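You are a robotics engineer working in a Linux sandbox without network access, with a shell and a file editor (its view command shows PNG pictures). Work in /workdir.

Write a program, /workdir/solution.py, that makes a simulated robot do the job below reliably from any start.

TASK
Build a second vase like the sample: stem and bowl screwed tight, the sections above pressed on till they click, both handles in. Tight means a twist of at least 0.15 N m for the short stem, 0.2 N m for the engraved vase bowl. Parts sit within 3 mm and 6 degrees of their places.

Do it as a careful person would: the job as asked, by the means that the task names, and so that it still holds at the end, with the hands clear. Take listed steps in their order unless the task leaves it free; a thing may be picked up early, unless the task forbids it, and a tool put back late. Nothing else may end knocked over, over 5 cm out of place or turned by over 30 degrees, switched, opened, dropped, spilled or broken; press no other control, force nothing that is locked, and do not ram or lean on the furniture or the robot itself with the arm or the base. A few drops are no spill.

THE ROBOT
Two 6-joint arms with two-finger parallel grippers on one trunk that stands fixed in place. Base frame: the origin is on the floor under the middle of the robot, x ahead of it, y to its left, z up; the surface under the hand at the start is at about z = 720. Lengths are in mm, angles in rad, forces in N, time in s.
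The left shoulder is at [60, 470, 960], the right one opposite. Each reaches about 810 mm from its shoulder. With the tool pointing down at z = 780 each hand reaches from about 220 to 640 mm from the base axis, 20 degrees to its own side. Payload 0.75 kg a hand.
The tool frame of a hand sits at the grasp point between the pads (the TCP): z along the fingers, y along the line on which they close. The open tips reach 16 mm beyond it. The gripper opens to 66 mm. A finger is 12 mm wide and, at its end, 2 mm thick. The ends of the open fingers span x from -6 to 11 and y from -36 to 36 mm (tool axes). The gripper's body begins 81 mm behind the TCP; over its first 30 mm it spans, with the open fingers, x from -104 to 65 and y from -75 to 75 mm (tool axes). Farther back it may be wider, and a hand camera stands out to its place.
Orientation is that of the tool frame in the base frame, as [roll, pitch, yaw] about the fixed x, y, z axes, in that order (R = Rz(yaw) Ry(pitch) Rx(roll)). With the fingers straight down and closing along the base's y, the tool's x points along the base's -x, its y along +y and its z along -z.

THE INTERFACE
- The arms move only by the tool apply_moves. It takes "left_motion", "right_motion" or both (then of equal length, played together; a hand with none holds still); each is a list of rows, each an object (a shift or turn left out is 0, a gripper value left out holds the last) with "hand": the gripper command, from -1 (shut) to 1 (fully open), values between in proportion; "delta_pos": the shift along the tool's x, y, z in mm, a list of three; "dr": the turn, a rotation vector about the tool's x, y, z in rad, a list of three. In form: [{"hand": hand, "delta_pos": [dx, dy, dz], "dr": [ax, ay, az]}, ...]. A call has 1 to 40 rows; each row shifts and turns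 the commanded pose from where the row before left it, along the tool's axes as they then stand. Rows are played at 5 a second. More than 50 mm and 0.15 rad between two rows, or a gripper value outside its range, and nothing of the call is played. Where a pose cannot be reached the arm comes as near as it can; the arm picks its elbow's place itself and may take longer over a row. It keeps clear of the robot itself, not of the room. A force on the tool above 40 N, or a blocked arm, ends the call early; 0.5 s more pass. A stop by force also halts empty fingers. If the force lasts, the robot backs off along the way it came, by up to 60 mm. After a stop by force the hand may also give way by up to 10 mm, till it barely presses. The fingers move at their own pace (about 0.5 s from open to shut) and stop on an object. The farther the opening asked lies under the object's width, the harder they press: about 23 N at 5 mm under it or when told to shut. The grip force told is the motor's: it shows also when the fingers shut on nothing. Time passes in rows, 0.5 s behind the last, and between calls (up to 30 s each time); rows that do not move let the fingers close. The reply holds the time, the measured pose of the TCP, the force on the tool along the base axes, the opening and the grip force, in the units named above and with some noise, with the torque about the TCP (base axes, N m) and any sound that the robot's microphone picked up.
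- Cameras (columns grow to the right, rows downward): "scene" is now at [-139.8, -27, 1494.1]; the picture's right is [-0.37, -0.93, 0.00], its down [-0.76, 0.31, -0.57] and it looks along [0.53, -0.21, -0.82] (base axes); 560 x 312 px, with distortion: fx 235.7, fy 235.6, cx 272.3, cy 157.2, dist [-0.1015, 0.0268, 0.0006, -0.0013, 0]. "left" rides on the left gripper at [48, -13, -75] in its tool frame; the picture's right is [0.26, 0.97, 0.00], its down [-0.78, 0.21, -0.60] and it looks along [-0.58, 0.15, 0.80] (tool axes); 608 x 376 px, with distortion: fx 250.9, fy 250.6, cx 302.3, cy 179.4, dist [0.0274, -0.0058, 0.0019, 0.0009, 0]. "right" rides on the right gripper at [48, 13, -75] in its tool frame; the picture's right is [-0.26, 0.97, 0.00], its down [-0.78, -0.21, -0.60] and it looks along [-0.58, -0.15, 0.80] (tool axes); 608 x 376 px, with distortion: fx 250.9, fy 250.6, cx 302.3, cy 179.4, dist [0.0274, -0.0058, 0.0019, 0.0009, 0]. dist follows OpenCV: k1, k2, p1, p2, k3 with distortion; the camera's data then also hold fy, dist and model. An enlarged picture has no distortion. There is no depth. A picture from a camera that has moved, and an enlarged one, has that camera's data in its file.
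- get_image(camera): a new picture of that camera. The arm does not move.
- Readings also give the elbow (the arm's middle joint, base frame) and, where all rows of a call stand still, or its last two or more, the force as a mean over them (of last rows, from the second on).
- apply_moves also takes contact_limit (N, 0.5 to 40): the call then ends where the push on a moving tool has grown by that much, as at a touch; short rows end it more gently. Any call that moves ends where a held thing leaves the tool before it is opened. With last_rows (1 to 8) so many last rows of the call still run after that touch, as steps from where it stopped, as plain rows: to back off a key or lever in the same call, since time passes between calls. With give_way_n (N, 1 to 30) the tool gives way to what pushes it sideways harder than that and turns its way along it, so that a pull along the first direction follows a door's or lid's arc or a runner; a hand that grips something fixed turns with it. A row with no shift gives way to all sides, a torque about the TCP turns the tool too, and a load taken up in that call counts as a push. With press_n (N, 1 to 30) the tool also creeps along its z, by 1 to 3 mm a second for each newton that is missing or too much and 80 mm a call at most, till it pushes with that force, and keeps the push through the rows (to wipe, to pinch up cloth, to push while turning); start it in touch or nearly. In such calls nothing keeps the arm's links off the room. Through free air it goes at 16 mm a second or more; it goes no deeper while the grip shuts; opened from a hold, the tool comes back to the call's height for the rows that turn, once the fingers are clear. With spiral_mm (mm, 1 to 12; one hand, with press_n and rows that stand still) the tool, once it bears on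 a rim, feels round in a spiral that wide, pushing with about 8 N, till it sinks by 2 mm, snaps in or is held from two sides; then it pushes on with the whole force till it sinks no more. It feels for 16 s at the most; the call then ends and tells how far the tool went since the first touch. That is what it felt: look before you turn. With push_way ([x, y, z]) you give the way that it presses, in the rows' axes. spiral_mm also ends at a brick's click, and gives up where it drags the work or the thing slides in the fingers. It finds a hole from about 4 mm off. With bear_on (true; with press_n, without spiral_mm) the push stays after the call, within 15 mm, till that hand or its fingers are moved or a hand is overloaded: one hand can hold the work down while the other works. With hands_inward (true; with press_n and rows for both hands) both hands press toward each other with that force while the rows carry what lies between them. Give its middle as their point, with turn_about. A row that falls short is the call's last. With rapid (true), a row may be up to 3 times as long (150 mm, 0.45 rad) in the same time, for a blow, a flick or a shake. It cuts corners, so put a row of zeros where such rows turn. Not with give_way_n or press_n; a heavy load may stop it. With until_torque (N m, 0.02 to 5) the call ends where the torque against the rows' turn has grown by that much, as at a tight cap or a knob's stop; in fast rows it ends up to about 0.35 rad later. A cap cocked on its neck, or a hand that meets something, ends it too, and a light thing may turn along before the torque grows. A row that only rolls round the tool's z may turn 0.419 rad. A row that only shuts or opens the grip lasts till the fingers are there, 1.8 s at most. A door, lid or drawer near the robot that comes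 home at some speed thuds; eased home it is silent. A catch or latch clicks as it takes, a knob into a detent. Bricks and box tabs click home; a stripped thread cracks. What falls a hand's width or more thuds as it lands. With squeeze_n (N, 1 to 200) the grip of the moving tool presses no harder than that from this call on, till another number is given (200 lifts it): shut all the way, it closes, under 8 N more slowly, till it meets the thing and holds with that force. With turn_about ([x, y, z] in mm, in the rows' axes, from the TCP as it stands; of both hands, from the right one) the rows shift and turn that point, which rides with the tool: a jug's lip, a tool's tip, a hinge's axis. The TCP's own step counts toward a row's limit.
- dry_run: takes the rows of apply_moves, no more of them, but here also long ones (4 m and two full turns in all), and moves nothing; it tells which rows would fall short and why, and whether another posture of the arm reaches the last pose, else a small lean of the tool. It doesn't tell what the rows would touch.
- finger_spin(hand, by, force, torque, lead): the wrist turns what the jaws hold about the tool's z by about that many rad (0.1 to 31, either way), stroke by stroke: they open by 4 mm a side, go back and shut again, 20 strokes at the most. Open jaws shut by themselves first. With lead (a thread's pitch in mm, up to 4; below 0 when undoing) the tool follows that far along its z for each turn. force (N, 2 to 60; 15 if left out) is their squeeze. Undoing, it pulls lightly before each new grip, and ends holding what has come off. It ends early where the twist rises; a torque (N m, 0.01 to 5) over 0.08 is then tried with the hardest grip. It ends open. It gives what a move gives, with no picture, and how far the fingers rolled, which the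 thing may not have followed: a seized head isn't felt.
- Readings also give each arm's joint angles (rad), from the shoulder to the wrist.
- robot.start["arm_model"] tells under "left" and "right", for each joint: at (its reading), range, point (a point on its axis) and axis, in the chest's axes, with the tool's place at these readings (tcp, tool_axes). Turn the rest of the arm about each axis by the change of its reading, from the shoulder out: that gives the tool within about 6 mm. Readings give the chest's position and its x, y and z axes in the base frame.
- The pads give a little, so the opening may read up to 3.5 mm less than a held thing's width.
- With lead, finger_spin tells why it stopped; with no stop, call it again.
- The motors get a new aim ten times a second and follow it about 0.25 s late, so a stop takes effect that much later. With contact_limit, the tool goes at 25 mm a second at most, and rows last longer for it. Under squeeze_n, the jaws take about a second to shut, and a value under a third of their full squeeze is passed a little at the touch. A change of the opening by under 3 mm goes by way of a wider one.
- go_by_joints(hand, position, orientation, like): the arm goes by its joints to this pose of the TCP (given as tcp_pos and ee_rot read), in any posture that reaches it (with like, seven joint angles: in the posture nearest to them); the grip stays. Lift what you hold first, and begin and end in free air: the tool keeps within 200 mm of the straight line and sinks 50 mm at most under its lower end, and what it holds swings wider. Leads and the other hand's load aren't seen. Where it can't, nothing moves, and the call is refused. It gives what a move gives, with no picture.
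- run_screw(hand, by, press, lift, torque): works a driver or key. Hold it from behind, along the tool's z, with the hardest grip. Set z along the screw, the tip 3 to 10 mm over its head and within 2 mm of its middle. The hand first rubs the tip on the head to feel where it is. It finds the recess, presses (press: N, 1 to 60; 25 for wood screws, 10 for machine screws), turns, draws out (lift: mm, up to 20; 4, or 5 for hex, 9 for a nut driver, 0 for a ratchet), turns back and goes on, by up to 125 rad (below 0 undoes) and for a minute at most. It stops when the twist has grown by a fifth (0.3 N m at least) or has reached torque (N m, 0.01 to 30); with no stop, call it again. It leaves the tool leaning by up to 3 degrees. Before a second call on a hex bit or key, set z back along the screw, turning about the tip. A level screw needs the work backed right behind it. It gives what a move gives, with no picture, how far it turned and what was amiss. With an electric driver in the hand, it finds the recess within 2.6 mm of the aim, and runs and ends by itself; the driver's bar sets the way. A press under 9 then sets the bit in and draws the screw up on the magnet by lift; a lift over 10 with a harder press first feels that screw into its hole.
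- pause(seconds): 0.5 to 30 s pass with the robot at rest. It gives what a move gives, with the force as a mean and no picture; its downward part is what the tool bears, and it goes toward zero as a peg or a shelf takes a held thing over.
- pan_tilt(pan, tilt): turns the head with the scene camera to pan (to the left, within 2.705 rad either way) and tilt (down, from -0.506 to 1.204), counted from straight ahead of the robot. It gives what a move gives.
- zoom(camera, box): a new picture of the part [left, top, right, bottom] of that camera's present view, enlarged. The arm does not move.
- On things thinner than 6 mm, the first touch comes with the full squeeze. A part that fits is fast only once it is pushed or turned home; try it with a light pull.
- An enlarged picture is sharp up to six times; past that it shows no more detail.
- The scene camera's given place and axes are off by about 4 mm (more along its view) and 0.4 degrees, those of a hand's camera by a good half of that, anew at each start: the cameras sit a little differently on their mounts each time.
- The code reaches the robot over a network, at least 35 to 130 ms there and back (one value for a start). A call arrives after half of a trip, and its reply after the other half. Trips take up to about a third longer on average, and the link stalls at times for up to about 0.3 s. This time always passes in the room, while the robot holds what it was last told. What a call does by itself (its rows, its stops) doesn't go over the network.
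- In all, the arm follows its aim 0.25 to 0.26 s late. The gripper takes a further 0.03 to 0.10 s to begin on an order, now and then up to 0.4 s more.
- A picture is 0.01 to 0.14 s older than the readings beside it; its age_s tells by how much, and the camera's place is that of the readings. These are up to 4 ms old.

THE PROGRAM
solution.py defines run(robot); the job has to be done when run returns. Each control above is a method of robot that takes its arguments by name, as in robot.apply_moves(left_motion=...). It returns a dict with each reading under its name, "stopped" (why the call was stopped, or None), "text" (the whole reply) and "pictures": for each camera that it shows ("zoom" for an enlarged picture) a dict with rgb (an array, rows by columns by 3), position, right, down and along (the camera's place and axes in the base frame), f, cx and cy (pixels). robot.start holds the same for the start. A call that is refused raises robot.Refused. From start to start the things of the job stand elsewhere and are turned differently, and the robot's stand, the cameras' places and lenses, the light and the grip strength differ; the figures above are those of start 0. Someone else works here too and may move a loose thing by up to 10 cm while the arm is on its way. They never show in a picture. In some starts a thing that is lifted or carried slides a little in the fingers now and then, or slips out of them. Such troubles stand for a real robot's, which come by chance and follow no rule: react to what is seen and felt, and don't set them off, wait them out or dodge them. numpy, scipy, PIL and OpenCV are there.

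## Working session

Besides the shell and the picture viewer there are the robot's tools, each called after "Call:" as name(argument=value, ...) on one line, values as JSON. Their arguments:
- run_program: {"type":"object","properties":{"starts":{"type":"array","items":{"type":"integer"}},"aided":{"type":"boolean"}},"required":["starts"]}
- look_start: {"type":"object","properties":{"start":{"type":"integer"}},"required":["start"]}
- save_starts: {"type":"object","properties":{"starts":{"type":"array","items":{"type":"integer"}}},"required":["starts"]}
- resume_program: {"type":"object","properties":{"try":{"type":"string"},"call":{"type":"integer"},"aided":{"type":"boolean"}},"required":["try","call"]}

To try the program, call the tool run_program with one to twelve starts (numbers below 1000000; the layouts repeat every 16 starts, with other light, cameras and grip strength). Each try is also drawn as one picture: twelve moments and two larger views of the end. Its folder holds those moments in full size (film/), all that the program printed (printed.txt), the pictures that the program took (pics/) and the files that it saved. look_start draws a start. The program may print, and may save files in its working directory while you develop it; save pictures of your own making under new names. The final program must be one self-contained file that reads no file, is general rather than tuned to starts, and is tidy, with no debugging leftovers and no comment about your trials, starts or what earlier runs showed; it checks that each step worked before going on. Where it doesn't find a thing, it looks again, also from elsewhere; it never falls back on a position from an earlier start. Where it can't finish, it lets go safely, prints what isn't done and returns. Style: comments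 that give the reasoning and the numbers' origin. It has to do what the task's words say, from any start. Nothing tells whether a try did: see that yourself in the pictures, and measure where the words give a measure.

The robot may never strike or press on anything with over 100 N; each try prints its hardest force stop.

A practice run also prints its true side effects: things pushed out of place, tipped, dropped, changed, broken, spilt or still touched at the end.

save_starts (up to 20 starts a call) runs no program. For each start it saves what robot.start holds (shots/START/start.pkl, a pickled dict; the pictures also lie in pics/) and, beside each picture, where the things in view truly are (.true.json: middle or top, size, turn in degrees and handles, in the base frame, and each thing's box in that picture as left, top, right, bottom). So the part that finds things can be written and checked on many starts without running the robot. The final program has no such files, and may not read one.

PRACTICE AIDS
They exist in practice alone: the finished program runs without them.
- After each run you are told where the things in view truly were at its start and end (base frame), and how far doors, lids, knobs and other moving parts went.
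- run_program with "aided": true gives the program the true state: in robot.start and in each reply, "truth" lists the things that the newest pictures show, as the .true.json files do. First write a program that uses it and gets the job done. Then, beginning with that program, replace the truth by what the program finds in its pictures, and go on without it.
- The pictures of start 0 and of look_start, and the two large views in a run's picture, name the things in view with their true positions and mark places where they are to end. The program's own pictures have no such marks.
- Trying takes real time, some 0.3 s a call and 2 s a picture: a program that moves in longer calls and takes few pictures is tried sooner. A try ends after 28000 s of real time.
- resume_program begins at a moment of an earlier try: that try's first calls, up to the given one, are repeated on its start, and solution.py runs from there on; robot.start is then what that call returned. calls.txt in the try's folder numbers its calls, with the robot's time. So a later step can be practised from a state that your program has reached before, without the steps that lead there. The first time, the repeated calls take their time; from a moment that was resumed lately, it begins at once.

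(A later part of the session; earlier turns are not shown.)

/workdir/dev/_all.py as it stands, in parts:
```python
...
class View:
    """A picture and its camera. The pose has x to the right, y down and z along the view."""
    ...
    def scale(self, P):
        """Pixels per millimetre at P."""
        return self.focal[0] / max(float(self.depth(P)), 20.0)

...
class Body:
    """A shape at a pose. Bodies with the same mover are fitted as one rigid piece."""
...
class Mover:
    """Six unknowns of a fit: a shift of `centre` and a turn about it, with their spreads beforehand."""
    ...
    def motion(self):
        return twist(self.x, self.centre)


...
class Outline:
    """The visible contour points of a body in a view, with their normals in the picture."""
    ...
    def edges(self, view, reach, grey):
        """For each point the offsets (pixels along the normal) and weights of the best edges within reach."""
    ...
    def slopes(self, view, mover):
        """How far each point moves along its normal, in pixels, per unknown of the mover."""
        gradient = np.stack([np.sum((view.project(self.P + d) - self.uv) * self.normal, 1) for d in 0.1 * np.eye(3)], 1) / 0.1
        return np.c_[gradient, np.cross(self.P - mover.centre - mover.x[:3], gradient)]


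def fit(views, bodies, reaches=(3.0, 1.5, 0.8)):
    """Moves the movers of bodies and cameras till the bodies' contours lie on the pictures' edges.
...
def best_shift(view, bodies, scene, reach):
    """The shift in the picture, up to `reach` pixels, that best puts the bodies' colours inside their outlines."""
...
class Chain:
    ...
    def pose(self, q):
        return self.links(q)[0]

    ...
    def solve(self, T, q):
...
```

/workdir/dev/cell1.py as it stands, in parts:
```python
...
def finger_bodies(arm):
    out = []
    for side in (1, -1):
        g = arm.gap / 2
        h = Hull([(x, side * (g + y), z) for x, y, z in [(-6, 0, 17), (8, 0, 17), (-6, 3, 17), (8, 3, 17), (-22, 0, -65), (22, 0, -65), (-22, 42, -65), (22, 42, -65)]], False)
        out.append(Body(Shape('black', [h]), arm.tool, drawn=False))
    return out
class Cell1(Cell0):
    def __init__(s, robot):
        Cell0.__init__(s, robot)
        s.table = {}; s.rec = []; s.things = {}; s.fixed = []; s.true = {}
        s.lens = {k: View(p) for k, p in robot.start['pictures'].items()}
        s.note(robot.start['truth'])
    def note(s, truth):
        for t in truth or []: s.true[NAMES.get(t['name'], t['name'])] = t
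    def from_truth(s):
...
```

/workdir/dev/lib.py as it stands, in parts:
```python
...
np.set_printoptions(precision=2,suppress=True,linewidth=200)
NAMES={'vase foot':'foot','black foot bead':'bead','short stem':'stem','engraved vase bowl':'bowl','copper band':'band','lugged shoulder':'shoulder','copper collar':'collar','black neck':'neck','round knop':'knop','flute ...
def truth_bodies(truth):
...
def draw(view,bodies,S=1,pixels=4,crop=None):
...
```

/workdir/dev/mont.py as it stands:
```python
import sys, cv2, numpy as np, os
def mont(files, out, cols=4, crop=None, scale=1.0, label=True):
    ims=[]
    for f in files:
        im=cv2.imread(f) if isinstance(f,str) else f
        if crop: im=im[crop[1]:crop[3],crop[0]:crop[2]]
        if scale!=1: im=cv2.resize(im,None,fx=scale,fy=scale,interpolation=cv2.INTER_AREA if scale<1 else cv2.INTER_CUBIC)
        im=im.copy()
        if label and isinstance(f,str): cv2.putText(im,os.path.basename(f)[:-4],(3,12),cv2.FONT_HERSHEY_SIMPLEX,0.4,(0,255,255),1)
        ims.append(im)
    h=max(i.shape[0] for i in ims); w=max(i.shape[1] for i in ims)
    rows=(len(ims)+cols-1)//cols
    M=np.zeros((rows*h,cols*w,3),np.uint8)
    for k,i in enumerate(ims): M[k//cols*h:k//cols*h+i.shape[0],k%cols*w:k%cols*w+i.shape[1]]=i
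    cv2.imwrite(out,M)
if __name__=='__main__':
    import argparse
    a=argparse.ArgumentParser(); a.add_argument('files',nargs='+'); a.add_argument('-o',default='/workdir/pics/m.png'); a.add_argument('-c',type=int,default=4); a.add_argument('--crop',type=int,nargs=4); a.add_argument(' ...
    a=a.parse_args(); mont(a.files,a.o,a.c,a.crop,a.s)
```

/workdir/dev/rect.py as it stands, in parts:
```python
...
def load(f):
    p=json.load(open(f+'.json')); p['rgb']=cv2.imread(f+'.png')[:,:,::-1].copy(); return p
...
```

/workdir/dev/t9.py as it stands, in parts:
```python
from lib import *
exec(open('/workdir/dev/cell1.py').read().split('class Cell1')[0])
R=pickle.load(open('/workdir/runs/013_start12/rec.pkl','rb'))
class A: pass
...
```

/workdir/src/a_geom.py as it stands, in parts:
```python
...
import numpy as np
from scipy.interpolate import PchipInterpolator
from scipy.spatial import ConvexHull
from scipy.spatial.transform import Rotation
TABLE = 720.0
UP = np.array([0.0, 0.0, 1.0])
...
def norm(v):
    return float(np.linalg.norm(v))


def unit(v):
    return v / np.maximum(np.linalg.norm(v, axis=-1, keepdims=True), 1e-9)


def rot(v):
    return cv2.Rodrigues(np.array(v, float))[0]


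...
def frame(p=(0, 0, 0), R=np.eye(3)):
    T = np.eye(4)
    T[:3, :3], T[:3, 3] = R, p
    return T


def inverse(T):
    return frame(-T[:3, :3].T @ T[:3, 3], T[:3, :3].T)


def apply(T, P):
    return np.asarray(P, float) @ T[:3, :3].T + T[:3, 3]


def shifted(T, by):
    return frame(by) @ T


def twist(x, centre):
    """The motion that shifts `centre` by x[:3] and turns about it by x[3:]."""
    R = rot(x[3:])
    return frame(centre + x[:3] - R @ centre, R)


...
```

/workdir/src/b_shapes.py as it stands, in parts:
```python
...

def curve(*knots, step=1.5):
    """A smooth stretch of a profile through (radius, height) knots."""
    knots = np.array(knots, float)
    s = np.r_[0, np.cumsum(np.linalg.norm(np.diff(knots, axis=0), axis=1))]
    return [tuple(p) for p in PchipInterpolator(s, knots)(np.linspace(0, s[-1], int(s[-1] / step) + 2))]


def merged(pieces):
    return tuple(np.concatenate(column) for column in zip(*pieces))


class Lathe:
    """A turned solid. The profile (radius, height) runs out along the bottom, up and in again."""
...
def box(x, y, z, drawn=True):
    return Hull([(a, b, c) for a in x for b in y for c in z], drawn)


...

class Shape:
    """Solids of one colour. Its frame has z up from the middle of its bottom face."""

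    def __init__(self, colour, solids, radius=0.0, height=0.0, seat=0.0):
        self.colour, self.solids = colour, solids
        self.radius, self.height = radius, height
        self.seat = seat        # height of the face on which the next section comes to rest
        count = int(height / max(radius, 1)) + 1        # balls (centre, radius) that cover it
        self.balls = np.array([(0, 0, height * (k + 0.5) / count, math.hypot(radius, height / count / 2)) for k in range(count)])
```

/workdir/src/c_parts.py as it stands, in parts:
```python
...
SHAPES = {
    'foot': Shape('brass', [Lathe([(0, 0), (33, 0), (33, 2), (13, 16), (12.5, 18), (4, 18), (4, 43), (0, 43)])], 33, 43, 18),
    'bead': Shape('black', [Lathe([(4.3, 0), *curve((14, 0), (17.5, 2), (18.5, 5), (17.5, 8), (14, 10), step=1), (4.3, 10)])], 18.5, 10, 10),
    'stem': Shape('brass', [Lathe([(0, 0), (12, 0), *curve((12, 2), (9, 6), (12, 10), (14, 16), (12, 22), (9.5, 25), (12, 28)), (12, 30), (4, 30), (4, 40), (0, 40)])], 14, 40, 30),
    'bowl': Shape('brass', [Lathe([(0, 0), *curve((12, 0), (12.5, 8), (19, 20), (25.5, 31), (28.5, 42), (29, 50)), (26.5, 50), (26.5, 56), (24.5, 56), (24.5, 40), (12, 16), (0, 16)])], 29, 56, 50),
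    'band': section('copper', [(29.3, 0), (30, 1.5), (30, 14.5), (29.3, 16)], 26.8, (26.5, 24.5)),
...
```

View /workdir/pics/m2.png

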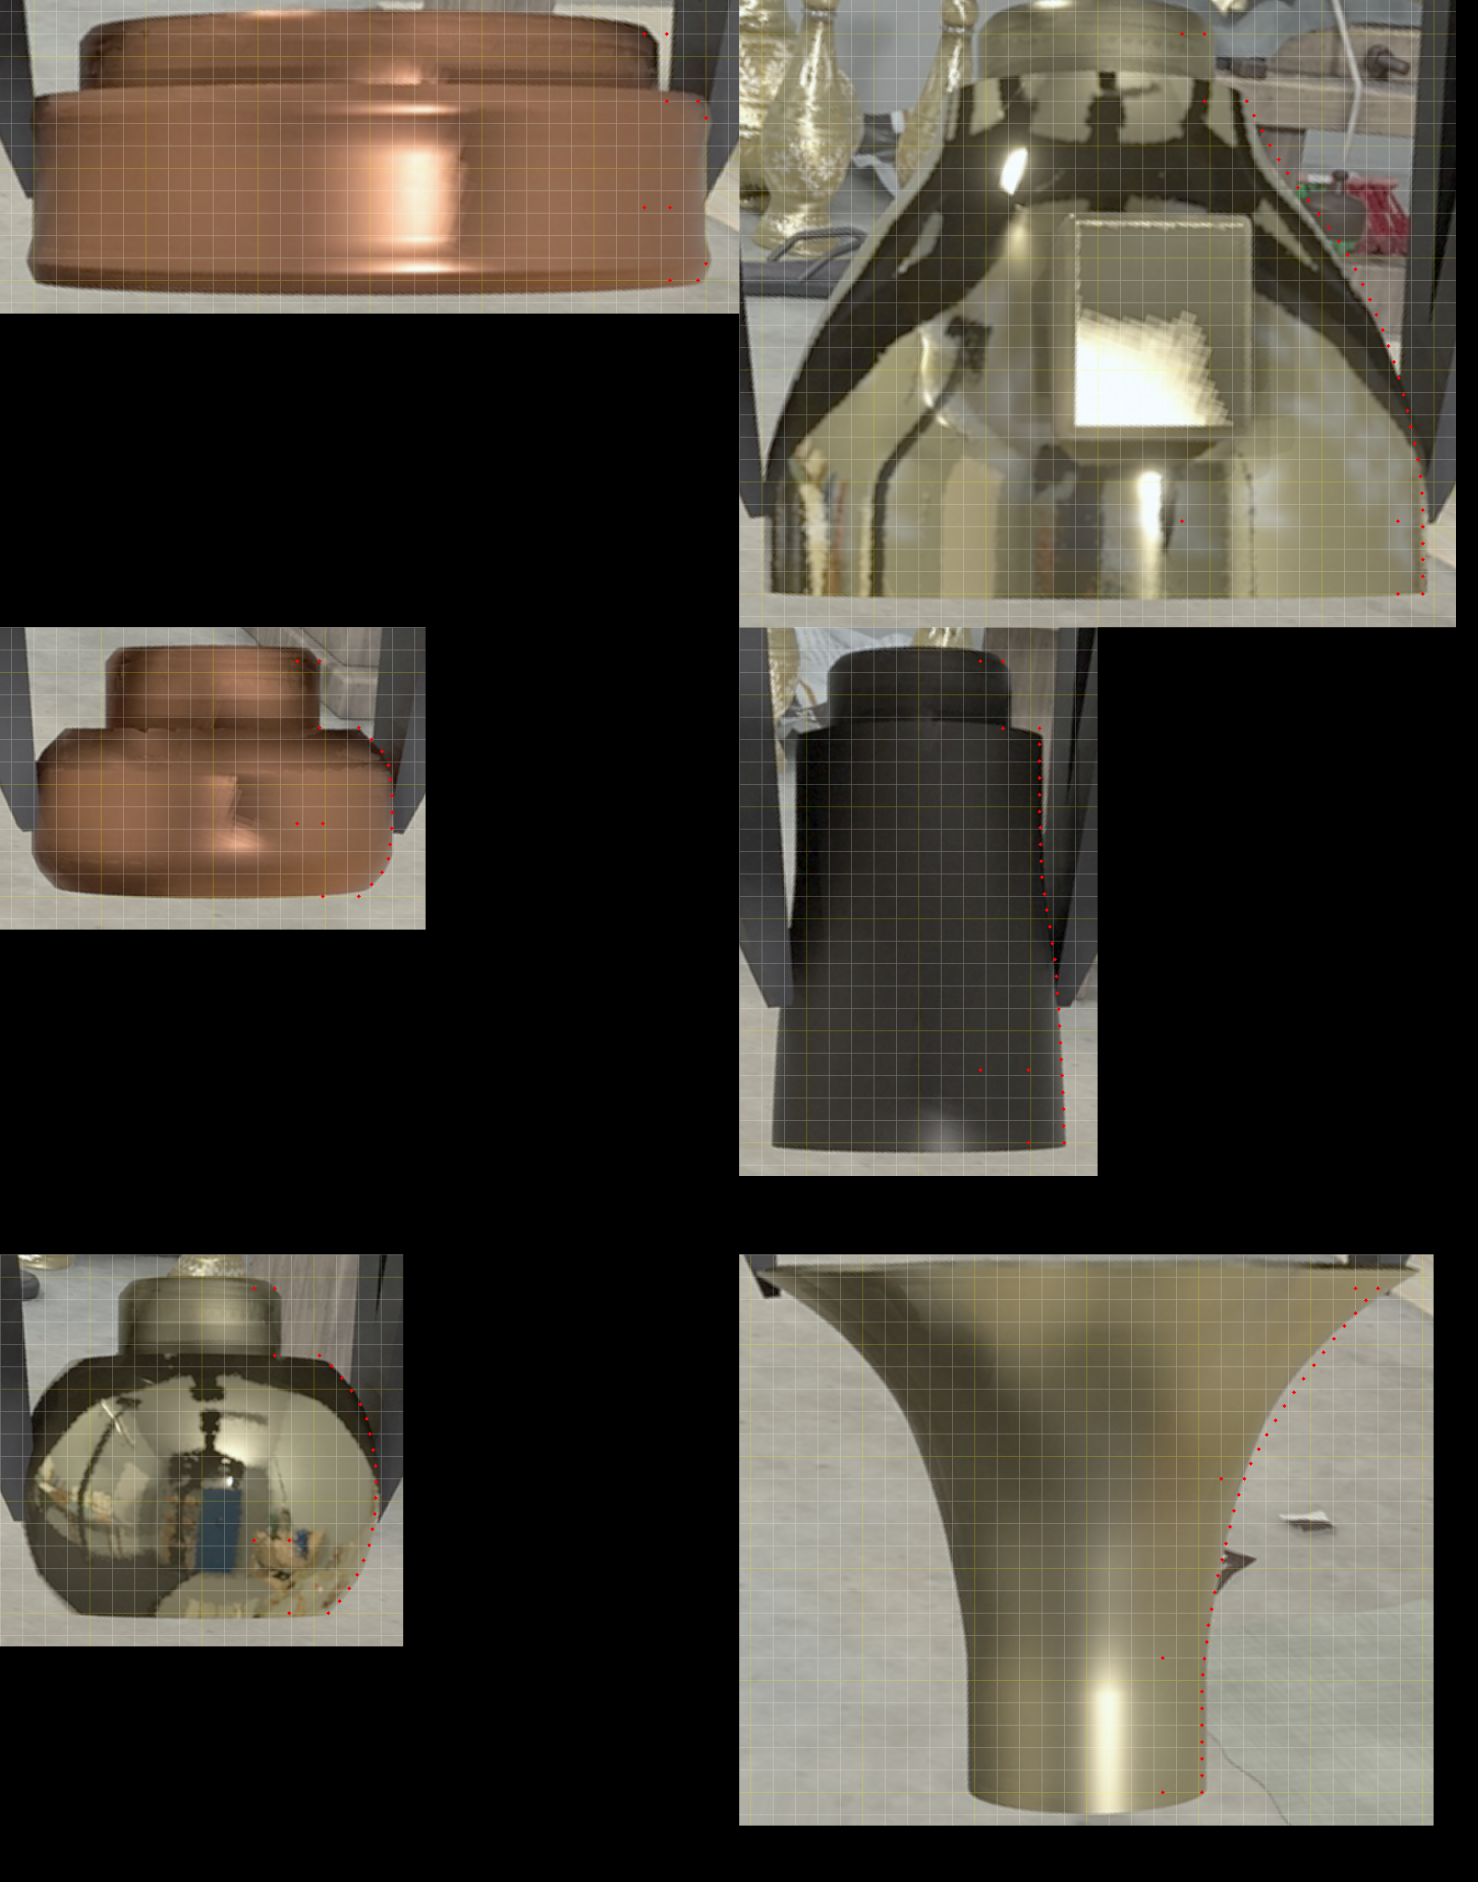

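View /workdir/pics/m.png

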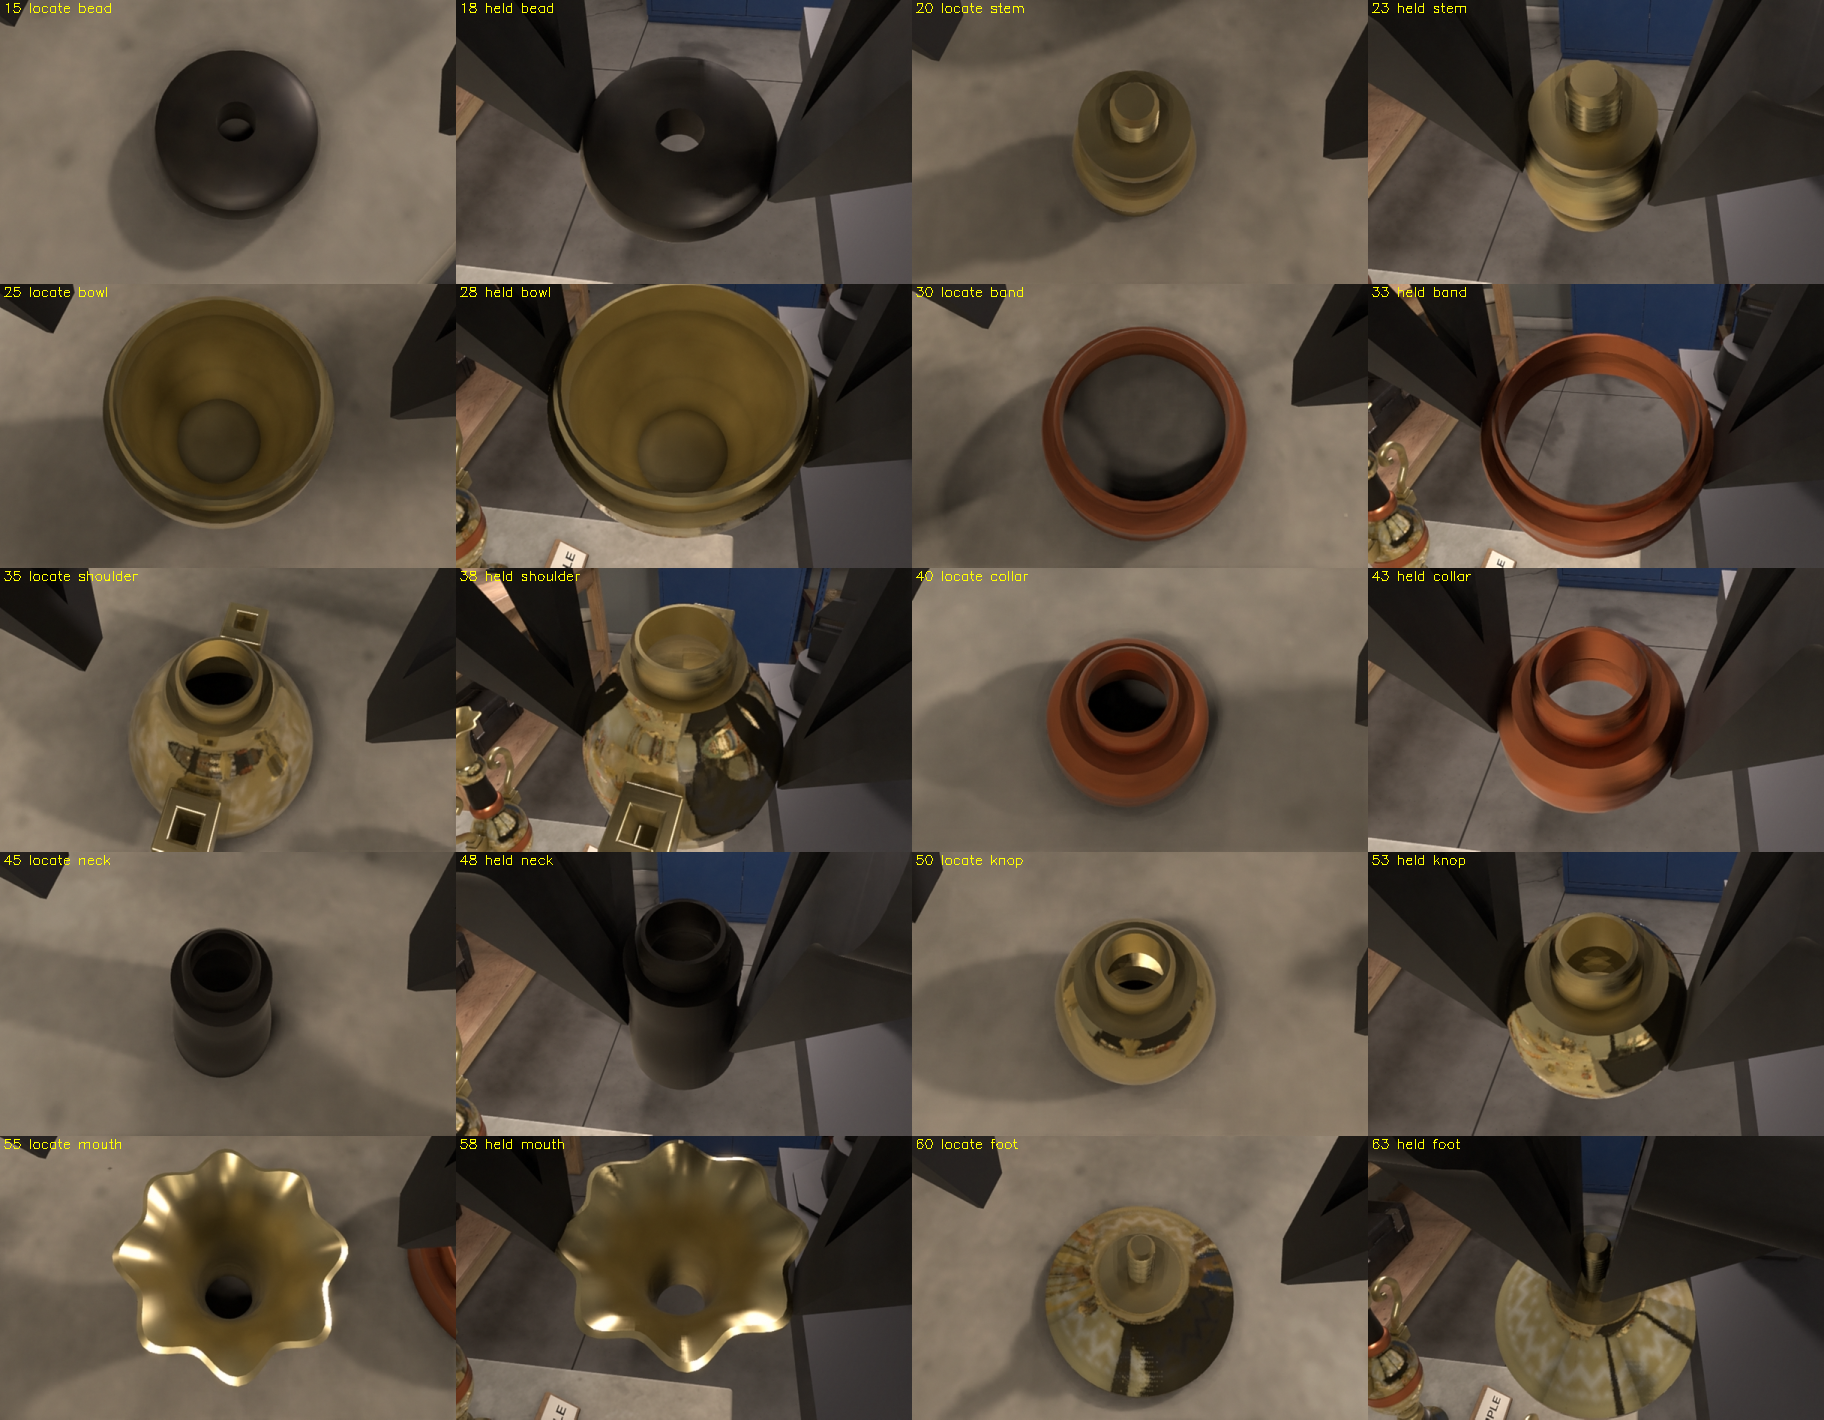

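```bash
cd /workdir; python3 - <<'E'
s=open('src/b_shapes.py').read()
a=s.index('def curve('); b=s.index('def merged(')
s=s[:a]+s[b:]
s=s.replace('''class Shape:''','''class Wire:
    """A sharp outer rim round the z axis, through points that lie close together."""

    def __init__(self, points):
        self.points = np.array(points, float)
        self.along = unit(np.roll(self.points, -1, axis=0) - np.roll(self.points, 1, axis=0))
        self.step = norm(self.points[1] - self.points[0])
        self.centre, self.bound = self.points.mean(0), 0.0

    def contour(self, eye, spacing):
        every = max(int(round(spacing / self.step)), 1)
        along = self.along[::every]
        return self.points[::every], along, unit(np.cross(along, UP)), np.ones(len(along), bool)


class Shape:''')
open('src/b_shapes.py','w').write(s)
s=open('src/a_geom.py').read()
s=s.replace("from scipy.interpolate import PchipInterpolator\n",""); open('src/a_geom.py','w').write(s)
E
cat > dev/profiles.py <<'E'
def spig(r,seat): return [(r,seat),(r,seat+5.2),(r-0.8,seat+6),(r-1.6,seat+6)]
PROF={
'foot':[(0,0),(33,0),(33,3),(26.5,8),(20,13),(16.5,16),(14,18.5),(13,22),(3.5,22),(3.5,42),(2.8,43),(0,43)],
'bead':[(4.2,0),(15.2,0),(17.7,1.6),(18.5,5),(17.7,8.4),(15.2,10),(4.2,10)],
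'stem':[(4.5,0),(12,0),(12,3),(9.5,6),(10.2,7.5),(13.4,11),(14.1,15),(13.4,19),(10.2,22.5),(9.5,24.5),(12,27.5),(12,30),(4.5,30),(4.5,39),(3.7,40),(0,40),(0,12),(4,12)],
'bowl':[(5.5,0),(12.5,0),(12.6,6),(13.6,10),(17,16),(21,21.5),(25,29),(27.6,37),(29,44),(29,50),*spig(26.4,50),(24.8,49),(26,45),(22.5,29),(14,16),(10,12),(0,12),(0,10),(5,10)],
'band':[(26.7,0),(29.3,0),(30,1.3),(29.6,3.5),(29.6,12.5),(30,14.7),(29.4,16),*spig(25.6,16),(24,14),(26.7,12)],
'shoulder':[(26,0),(29,0),(29.1,8),(28.2,14),(25.5,22),(21,30),(15.5,37),(13.2,41),(12.7,44),*spig(10.3,44),(8.7,42),(13,36),(23,22),(26,8)],
'collar':[(10.6,0),(13.5,0),(15.3,1.7),(16,4),(15.8,7.5),(16,11),(15,13.3),(13,15),*spig(9.4,15),(7.8,13),(10.6,11)],
'neck':[(9.7,0),(13,0),(12.4,12),(11.6,18),(10.9,26),(10.8,36.7),*spig(8,36.7),(6.4,34),(8.5,32),(9.7,7)],
'knop':[(8.3,0),(11.3,0),(14,3.2),(15.4,8),(15.6,12),(15.2,16),(13.5,20),(10.5,23),*spig(7,23),(5.4,21),(11,16),(8.3,7)],
'mouth':[(7.3,0),(10.3,0),(10.4,10),(11.6,19),(13.6,27),(16,33),(19.5,38.5),(23,44),(22,44),(14.5,33),(10,19),(7.3,7)],
}
E
cat > dev/fitprof.py <<'E'
from lib import *
from profiles import PROF
exec(open('/workdir/dev/cell1.py').read().split('class Cell1')[0])
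class A: pass
def fingers(r,h):
    a=A(); a.gap=r['gaps'][h]; a.tool=r['tools'][h]; return finger_bodies(a)
def nearest(prof,rz):
    a=prof; d=np.roll(prof,-1,0)-prof
    t=np.clip(((rz[:,None]-a)*d).sum(-1)/np.maximum((d*d).sum(-1),1e-9),0,1)
    dist=np.linalg.norm(a+t[...,None]*d-rz[:,None],axis=-1); i=dist.argmin(1); k=np.arange(len(rz))
    W=np.zeros((len(rz),len(prof))); W[k,i]=1-t[k,i]; W[k,(i+1)%len(prof)]+=t[k,i]
    return W,dist[k,i]
def refine(name,prof,items,make,R0,rounds=(1.5,1,0.7,0.5,0.4,0.4)):
    """items: [view, pose, occluders]"""
    prof=np.array(prof,float); p0=prof.copy(); n=len(prof)
    for reach in rounds:
        sh=make(prof); rows=[]
        N=2*n+6*len(items)
        for k,(v,T,occ) in enumerate(items):
            b=Body(sh,T); o=Outline(v,b,[b]+occ,4)
            if len(o.P)==0: continue
            px=max(reach*o.scale,2.5); place,w=o.edges(v,px,v.grey)
            m=Mover(T[:3,3],1,1); S=o.slopes(v,m); J=np.zeros((len(S),N)); J[:,2*n+6*k:2*n+6*k+6]=S
            L=apply(inverse(T),o.P); W,d=nearest(prof,np.c_[np.hypot(L[:,0],L[:,1]),L[:,2]]); W*=(d<0.02)[:,None]
            J[:,:n]=W*(S[:,:3]*(unit(L*[1,1,0])@T[:3,:3].T)).sum(1)[:,None]; J[:,n:2*n]=W*(S[:,:3]@T[:3,2])[:,None]
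            one=np.ones(len(J)); rows.append((J,place,w,one*px,one*math.hypot(0.35,0.06*o.scale),one*0.3,one*k))
        J,place,w,px,noise,share,own=merged(rows)
        prior=np.diag(np.r_[np.where(p0[:,0]==0,1e6,1/0.5**2),np.where(p0[:,1]==0,1e6,1/0.6**2),np.tile([1/9]*3+[1/0.03**2]*3,len(items))])
        rhs=-prior@np.r_[(prof-p0).T.ravel(),np.zeros(6*len(items))]
        def tie(i,j,val,sd):
            r=np.zeros(N); r[i]=1; cur=prof.T.ravel()[i]
            if j is not None: r[j]=-1; cur-=prof.T.ravel()[j]
            prior[:]+=np.outer(r,r)/sd**2; rhs[:]+=r*(val-cur)/sd**2
        for i in range(n):
            j=(i+1)%n
            if p0[i,1]==p0[j,1]: tie(n+i,n+j,0,0.01)
            if p0[i,0]==p0[j,0]: tie(i,j,0,0.04)
        for i,val,sd in R0(p0): tie(i,None,val,sd)
        step=np.zeros(N)
        for nar in (0.6,0.45,0.35,0.25,0.2,0.15,0.15):
            sg=np.maximum(px*nar,1.3*noise); pull=w*np.exp(-0.5*((place-(J@step)[:,None])/sg[:,None])**2); tot=pull.sum(1)
            tr=share*tot/(tot+0.1)/np.maximum(0.5*sg,noise)**2; aim=(pull*place).sum(1)/np.maximum(tot,1e-9)
            H=J.T@(J*tr[:,None])+prior; step=np.linalg.solve(H,J.T@(tr*aim)+rhs)
        prof+=step[:2*n].reshape(2,n).T; prof[:,0]=np.maximum(prof[:,0],0)
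        for k,it in enumerate(items): it[1]=twist(step[2*n+6*k:2*n+6*k+6],it[1][:3,3])@it[1]
    found=(w*(np.abs(place-(J@step)[:,None])<2*noise[:,None]+0.3)).max(1)>0.12
    sd=np.sqrt(np.diag(np.linalg.inv(H)))[:2*n].reshape(2,n).T
    print(name,'found',[round(found[own==k].mean(),2) for k in range(len(items)) if (own==k).any()])
    print('  ',[(round(float(r),2),round(float(z),2)) for r,z in prof]); 
    return prof
def rim(r0=26.0,a=2.6,z0=44.6,az=0.0):
    t=np.linspace(0,2*math.pi,240,endpoint=False); c=np.cos(8*t)
    return Wire(np.c_[(r0+a*c)*np.cos(t),(r0+a*c)*np.sin(t),z0+az*c])
def maker(name):
    def make(prof):
        ex=[box((s*25,s*38),(-6.5,6.5),(12,28)) for s in (1,-1)] if name=='shoulder' else [rim()] if name=='mouth' else []
        return Shape(SHAPES[name].colour,[Lathe(prof,34 if name=='mouth' else None)]+ex,SHAPES[name].radius,SHAPES[name].height)
    return make
if __name__=='__main__':
    R=pickle.load(open('/workdir/runs/013_start12/rec.pkl','rb')); out={}; Z=[]
    for name in sys.argv[1:]:
        make=maker(name); sh=make(PROF[name]); items=[]
        for r in R:
            if not r['tag'].endswith(' '+name): continue
            v=View(r['pic'],r['pose'],r['table'])
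            if r['tag'].startswith('locate'):
                t=[t for t in r['truth'] if NAMES.get(t['name'])==name][0]; T=frame([*t['centre'][:2],TABLE],rot(UP*math.radians(t['yaw'])))
            else: T=r['tools']['left']@r['held']@frame([0,0,-5.3 if name=='mouth' else 0])
            occ=fingers(r,'left'); b=Body(sh,T); mid=apply(T,[0,0,sh.height/2])
            s,sc=best_shift(v,[b],[b]+occ,6*v.scale(mid)); T=shifted(T,v.pose[:3,:2]@s/v.scale(mid))
            m=Mover(apply(T,[0,0,sh.height/2]),2.5,0.03); q=fit([(v,None)],[Body(sh,T,m)]+occ,(3,2,1.5,1,1)); items.append([v,m.motion@T,occ])
        def R0(p0):
            n=len(p0); i=p0[:,0].argmax(); j=p0[:,1].argmax()
            if name=='mouth': return [(1,10.3,0.05)]
            return [(i,p0[i,0],0.08),(n+j,p0[j,1],0.12)]
        prof=refine(name,PROF[name],items,make,R0); sh=make(prof)
        for v,T,occ in items:
            Z.append(draw(v,[Body(sh,T)]+occ,1,7,(apply(T,[0,0,sh.height/2]),180))[::-1,::-1])
    mont(Z,'/workdir/pics/m.png',5)
E
cat > src/c_parts.py.new <<'E'
E
rm src/c_parts.py.new
python3 - <<'E'
import sys; sys.path.insert(0,'/workdir/dev')
from profiles import PROF
col=dict(bead='black',neck='black',band='copper',collar='copper')
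seat=dict(foot=22,bead=10,stem=30,bowl=50,band=16,shoulder=44,collar=15,neck=36.7,knop=23,mouth=45)
s='\n\nSHAPES = {\n'
for n,p in PROF.items():
    s+=f"    '{n}': Shape('{col.get(n,'brass')}', [Lathe({[(round(a,2),round(b,2)) for a,b in p]})], {max(a for a,b in p)}, {round(max(b for a,b in p),2)}, {seat[n]}),\n"
s+='}\nORDER = list(SHAPES)\n'
open('/workdir/src/c_parts.py','w').write(s)
E
cd dev; time python3 fitprof.py foot bead stem bowl band
```

```text
foot found [np.float64(0.95), np.float64(0.94), np.float64(0.94), np.float64(0.95), np.float64(0.98)]
   [(0.0, -0.0), (32.83, -0.0), (33.11, 3.99), (26.66, 8.39), (20.29, 13.03), (16.62, 16.21), (14.32, 18.59), (12.98, 22.16), (3.66, 22.16), (3.68, 42.34), (3.12, 43.21), (0.0, 43.21)]
bead found [np.float64(0.81), np.float64(0.96), np.float64(0.95), np.float64(0.88), np.float64(0.95)]
   [(4.44, -0.0), (15.26, 0.0), (17.61, 1.45), (18.5, 4.05), (17.67, 8.61), (15.42, 9.89), (4.44, 9.89)]
stem found [np.float64(0.97), np.float64(0.93), np.float64(0.94), np.float64(0.9), np.float64(0.96)]
   [(4.89, -0.0), (11.91, 0.0), (11.9, 2.98), (9.43, 5.96), (10.14, 7.33), (13.59, 11.2), (14.3, 14.75), (13.46, 18.96), (10.18, 22.62), (9.38, 23.91), (11.86, 26.85), (11.86, 29.91), (4.72, 29.91), (4.76, 38.58), (3.91, 39.89), (0.0, 39.89), (0.0, 12.0), (3.96, 12.0)]
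bowl found [np.float64(0.88), np.float64(0.93), np.float64(0.95), np.float64(0.88), np.float64(0.88)]
   [(5.3, -0.0), (12.93, -0.0), (12.83, 6.12), (14.09, 9.86), (17.31, 15.41), (21.43, 21.35), (24.95, 28.48), (27.83, 36.77), (28.88, 46.93), (29.02, 50.03), (26.52, 50.04), (26.55, 54.92), (25.46, 56.03), (24.7, 56.03), (24.57, 50.06), (25.19, 44.85), (22.5, 29.0), (14.0, 16.0), (10.0, 12.0), (0.0, 12.0), (0.0, 10.0), (5.0, 10.0)]
band found [np.float64(0.91), np.float64(0.92), np.float64(1.0), np.float64(0.91), np.float64(0.92)]
   [(27.25, -0.0), (29.25, 0.0), (29.95, 1.61), (29.82, 3.84), (29.83, 12.37), (29.91, 14.06), (29.32, 16.09), (25.55, 16.09), (25.53, 21.07), (24.35, 22.1), (23.7, 22.1), (23.67, 15.14), (27.25, 12.0)]
real	0m3.358s
user	0m4.763s
sys	0m0.240s
```

View /workdir/pics/m.png

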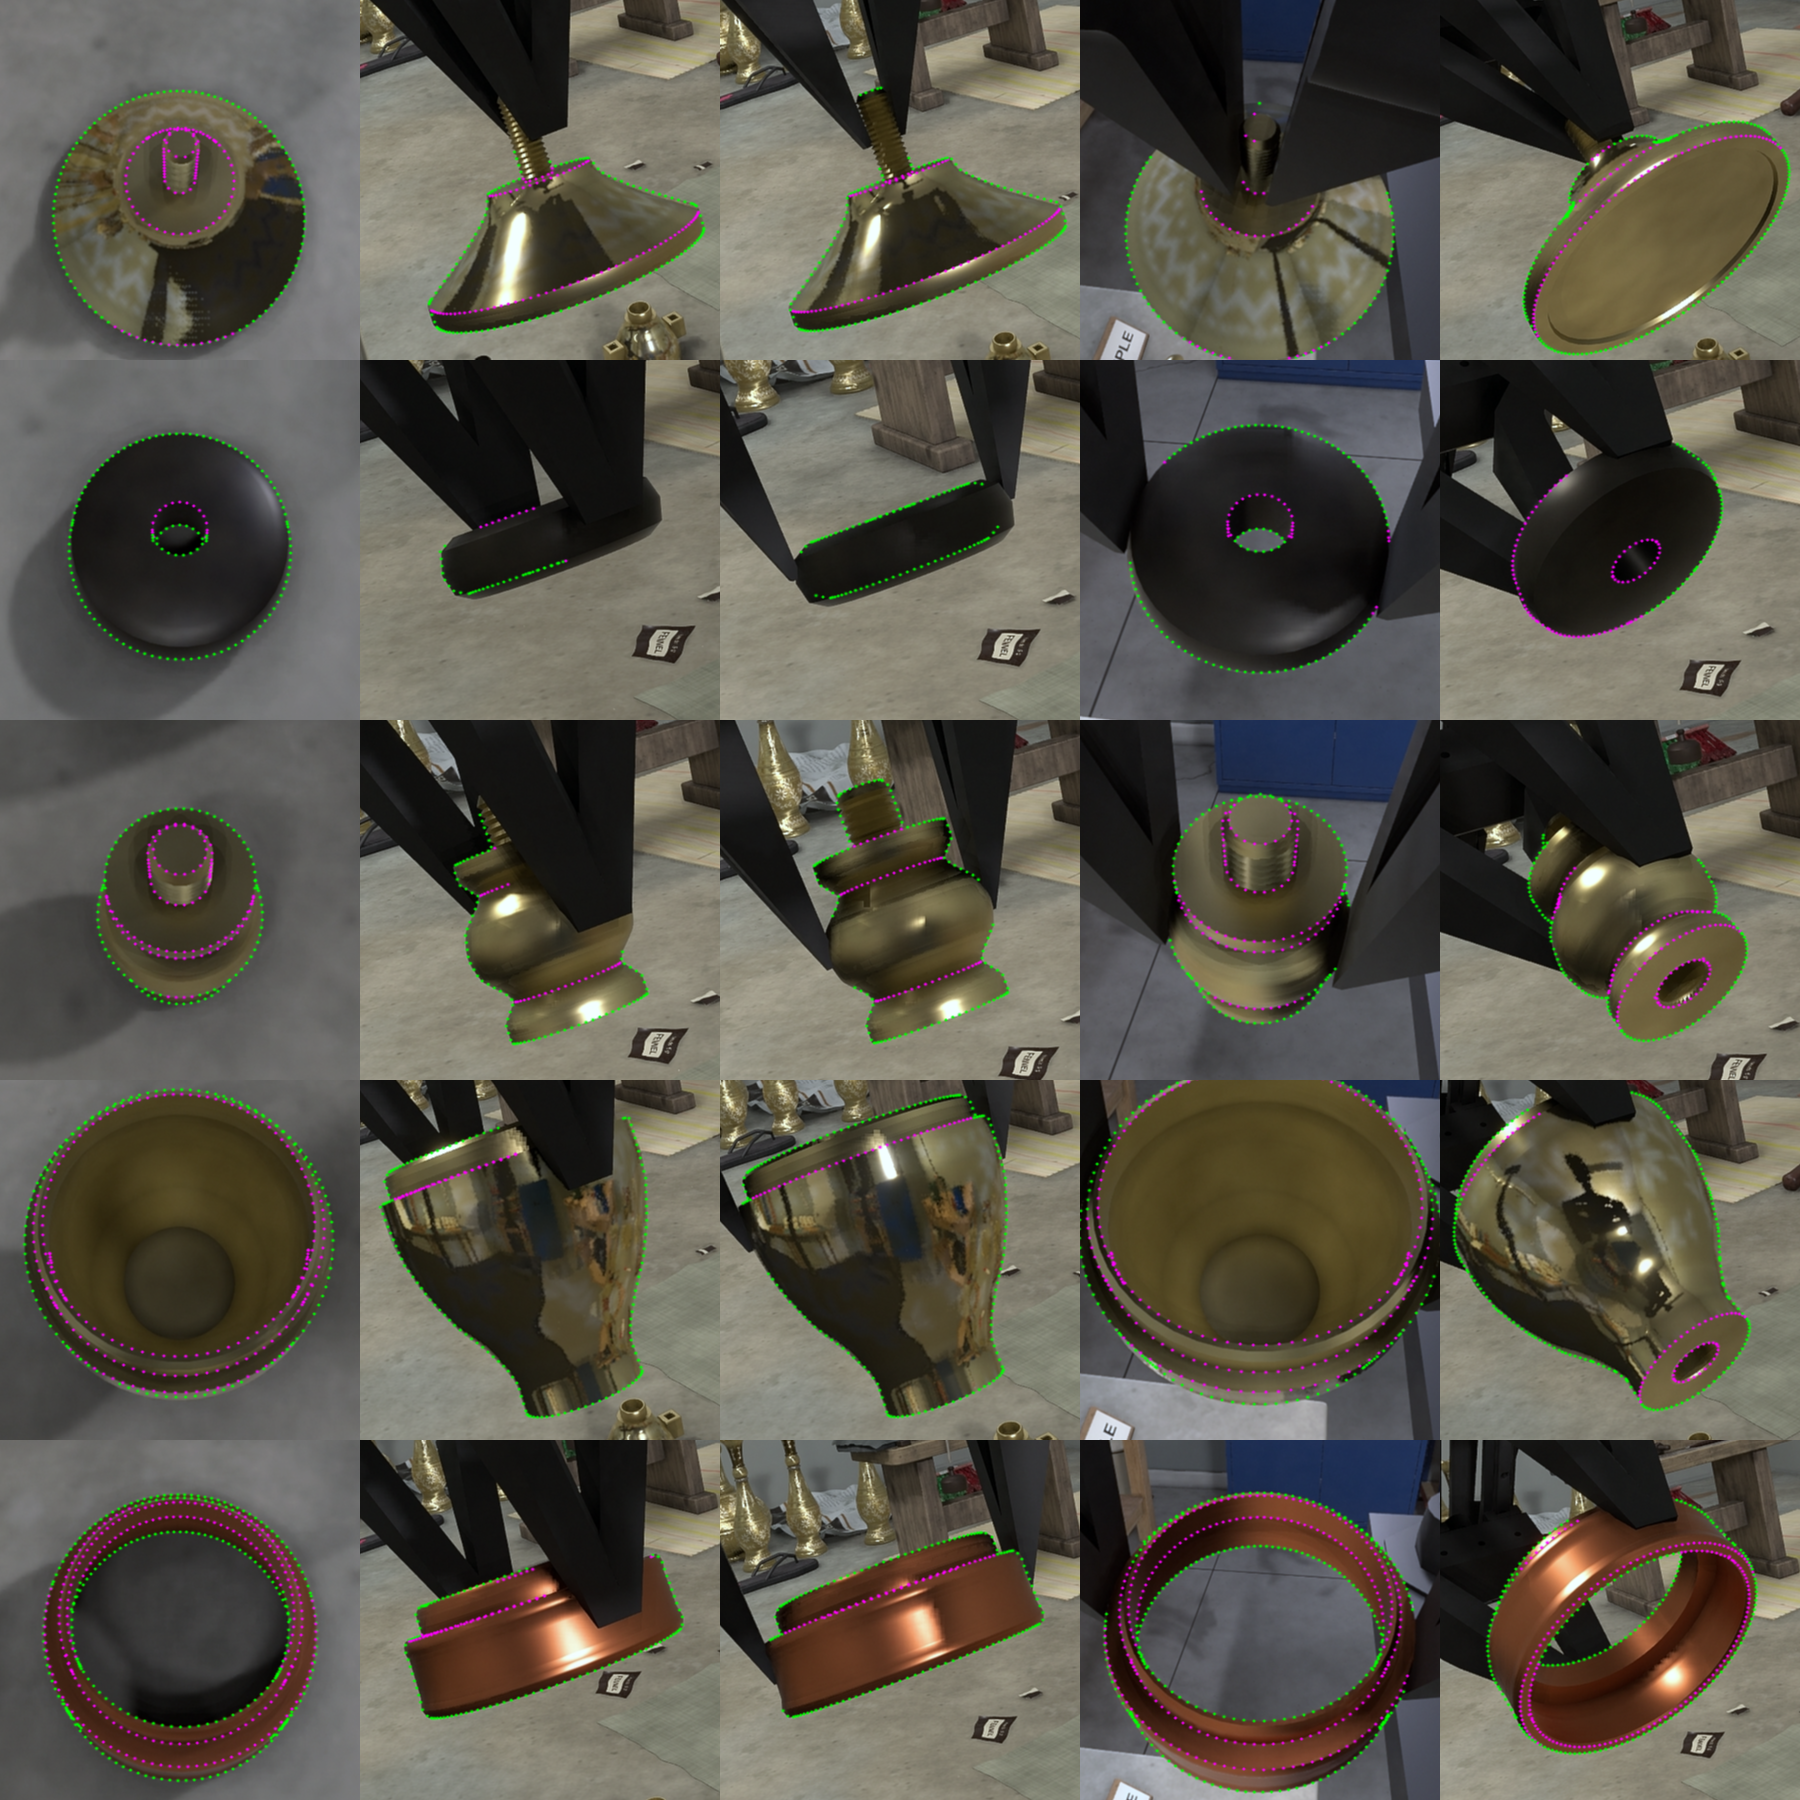

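```bash
cd /workdir/dev; python3 - <<'E'
s=open('profiles.py').read()
s=s.replace("def spig(r,seat): return [(r,seat),(r,seat+5.2),(r-0.8,seat+6),(r-1.6,seat+6)]","def spig(r,seat): return [(r,seat),(r,seat+4.95),(r-1.1,seat+6),(r-1.85,seat+6)]")
s=s.replace("(24.8,49),(26,45),(22.5,29),(14,16),(10,12),(0,12),(0,10),(5,10)","(24.6,50),(26,45),(22.5,29),(14,20),(12.8,14),(0,14),(0,10),(5,10)")
open('profiles.py','w').write(s)
E
python3 fitprof.py bowl shoulder collar neck knop mouth | sed 's/np.float64//g'
```

```text
bowl found [(0.94), (0.94), (0.95), (0.91), (0.91)]
   [(5.3, -0.0), (12.95, -0.0), (12.84, 6.09), (14.09, 9.85), (17.32, 15.4), (21.43, 21.33), (25.09, 28.74), (27.84, 37.08), (28.87, 42.35), (28.92, 50.17), (26.43, 50.19), (26.46, 55.06), (25.26, 56.14), (24.62, 56.14), (24.45, 50.75), (25.05, 44.9), (22.5, 29.0), (14.29, 20.11), (13.03, 13.97), (0.0, 13.97), (0.0, 10.0), (4.95, 10.0)]
shoulder found [(0.86), (0.9), (0.9), (0.84), (0.91)]
   [(26.49, -0.0), (29.17, -0.0), (29.18, 9.02), (28.63, 13.35), (25.44, 22.08), (20.67, 30.18), (15.73, 37.44), (14.06, 41.64), (13.62, 43.33), (10.53, 43.33), (10.58, 48.98), (9.58, 50.35), (8.74, 50.36), (8.68, 42.38), (12.81, 35.83), (23.0, 22.0), (26.49, 8.0)]
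collar found [(0.91), (1.0), (0.69), (0.91), (0.96)]
   [(11.32, -0.0), (13.88, 0.0), (15.63, 2.13), (15.95, 3.46), (15.97, 7.48), (15.99, 10.27), (15.36, 11.7), (13.04, 14.07), (9.49, 14.07), (9.52, 19.97), (8.57, 21.06), (7.73, 21.05), (7.71, 13.15), (11.31, 11.89)]
neck found [(0.86), (0.96), (0.97), (0.9), (0.92)]
   [(10.31, -0.0), (12.92, 0.0), (12.34, 11.7), (11.43, 17.99), (10.89, 25.9), (10.91, 35.83), (8.17, 35.84), (8.19, 41.43), (7.12, 42.79), (6.33, 42.79), (6.34, 34.79), (7.67, 31.57), (10.3, 7.0)]
knop found [(0.96), (0.98), (0.91), (0.85), (0.93)]
   [(8.95, -0.0), (11.34, 0.0), (13.94, 3.36), (15.58, 8.93), (15.76, 12.23), (14.97, 16.12), (13.46, 19.51), (10.56, 22.0), (7.1, 22.0), (7.13, 27.59), (6.14, 28.84), (6.11, 28.84), (5.28, 21.01), (11.0, 16.0), (8.95, 7.0)]
mouth found [(0.53), (0.92), (0.9), (0.53), (0.71)]
   [(7.38, -0.0), (10.24, 0.0), (10.25, 11.1), (11.33, 19.13), (13.29, 26.86), (15.69, 32.55), (19.51, 38.49), (23.0, 44.0), (22.0, 44.0), (14.5, 33.0), (8.49, 18.17), (7.32, 7.13)]
```

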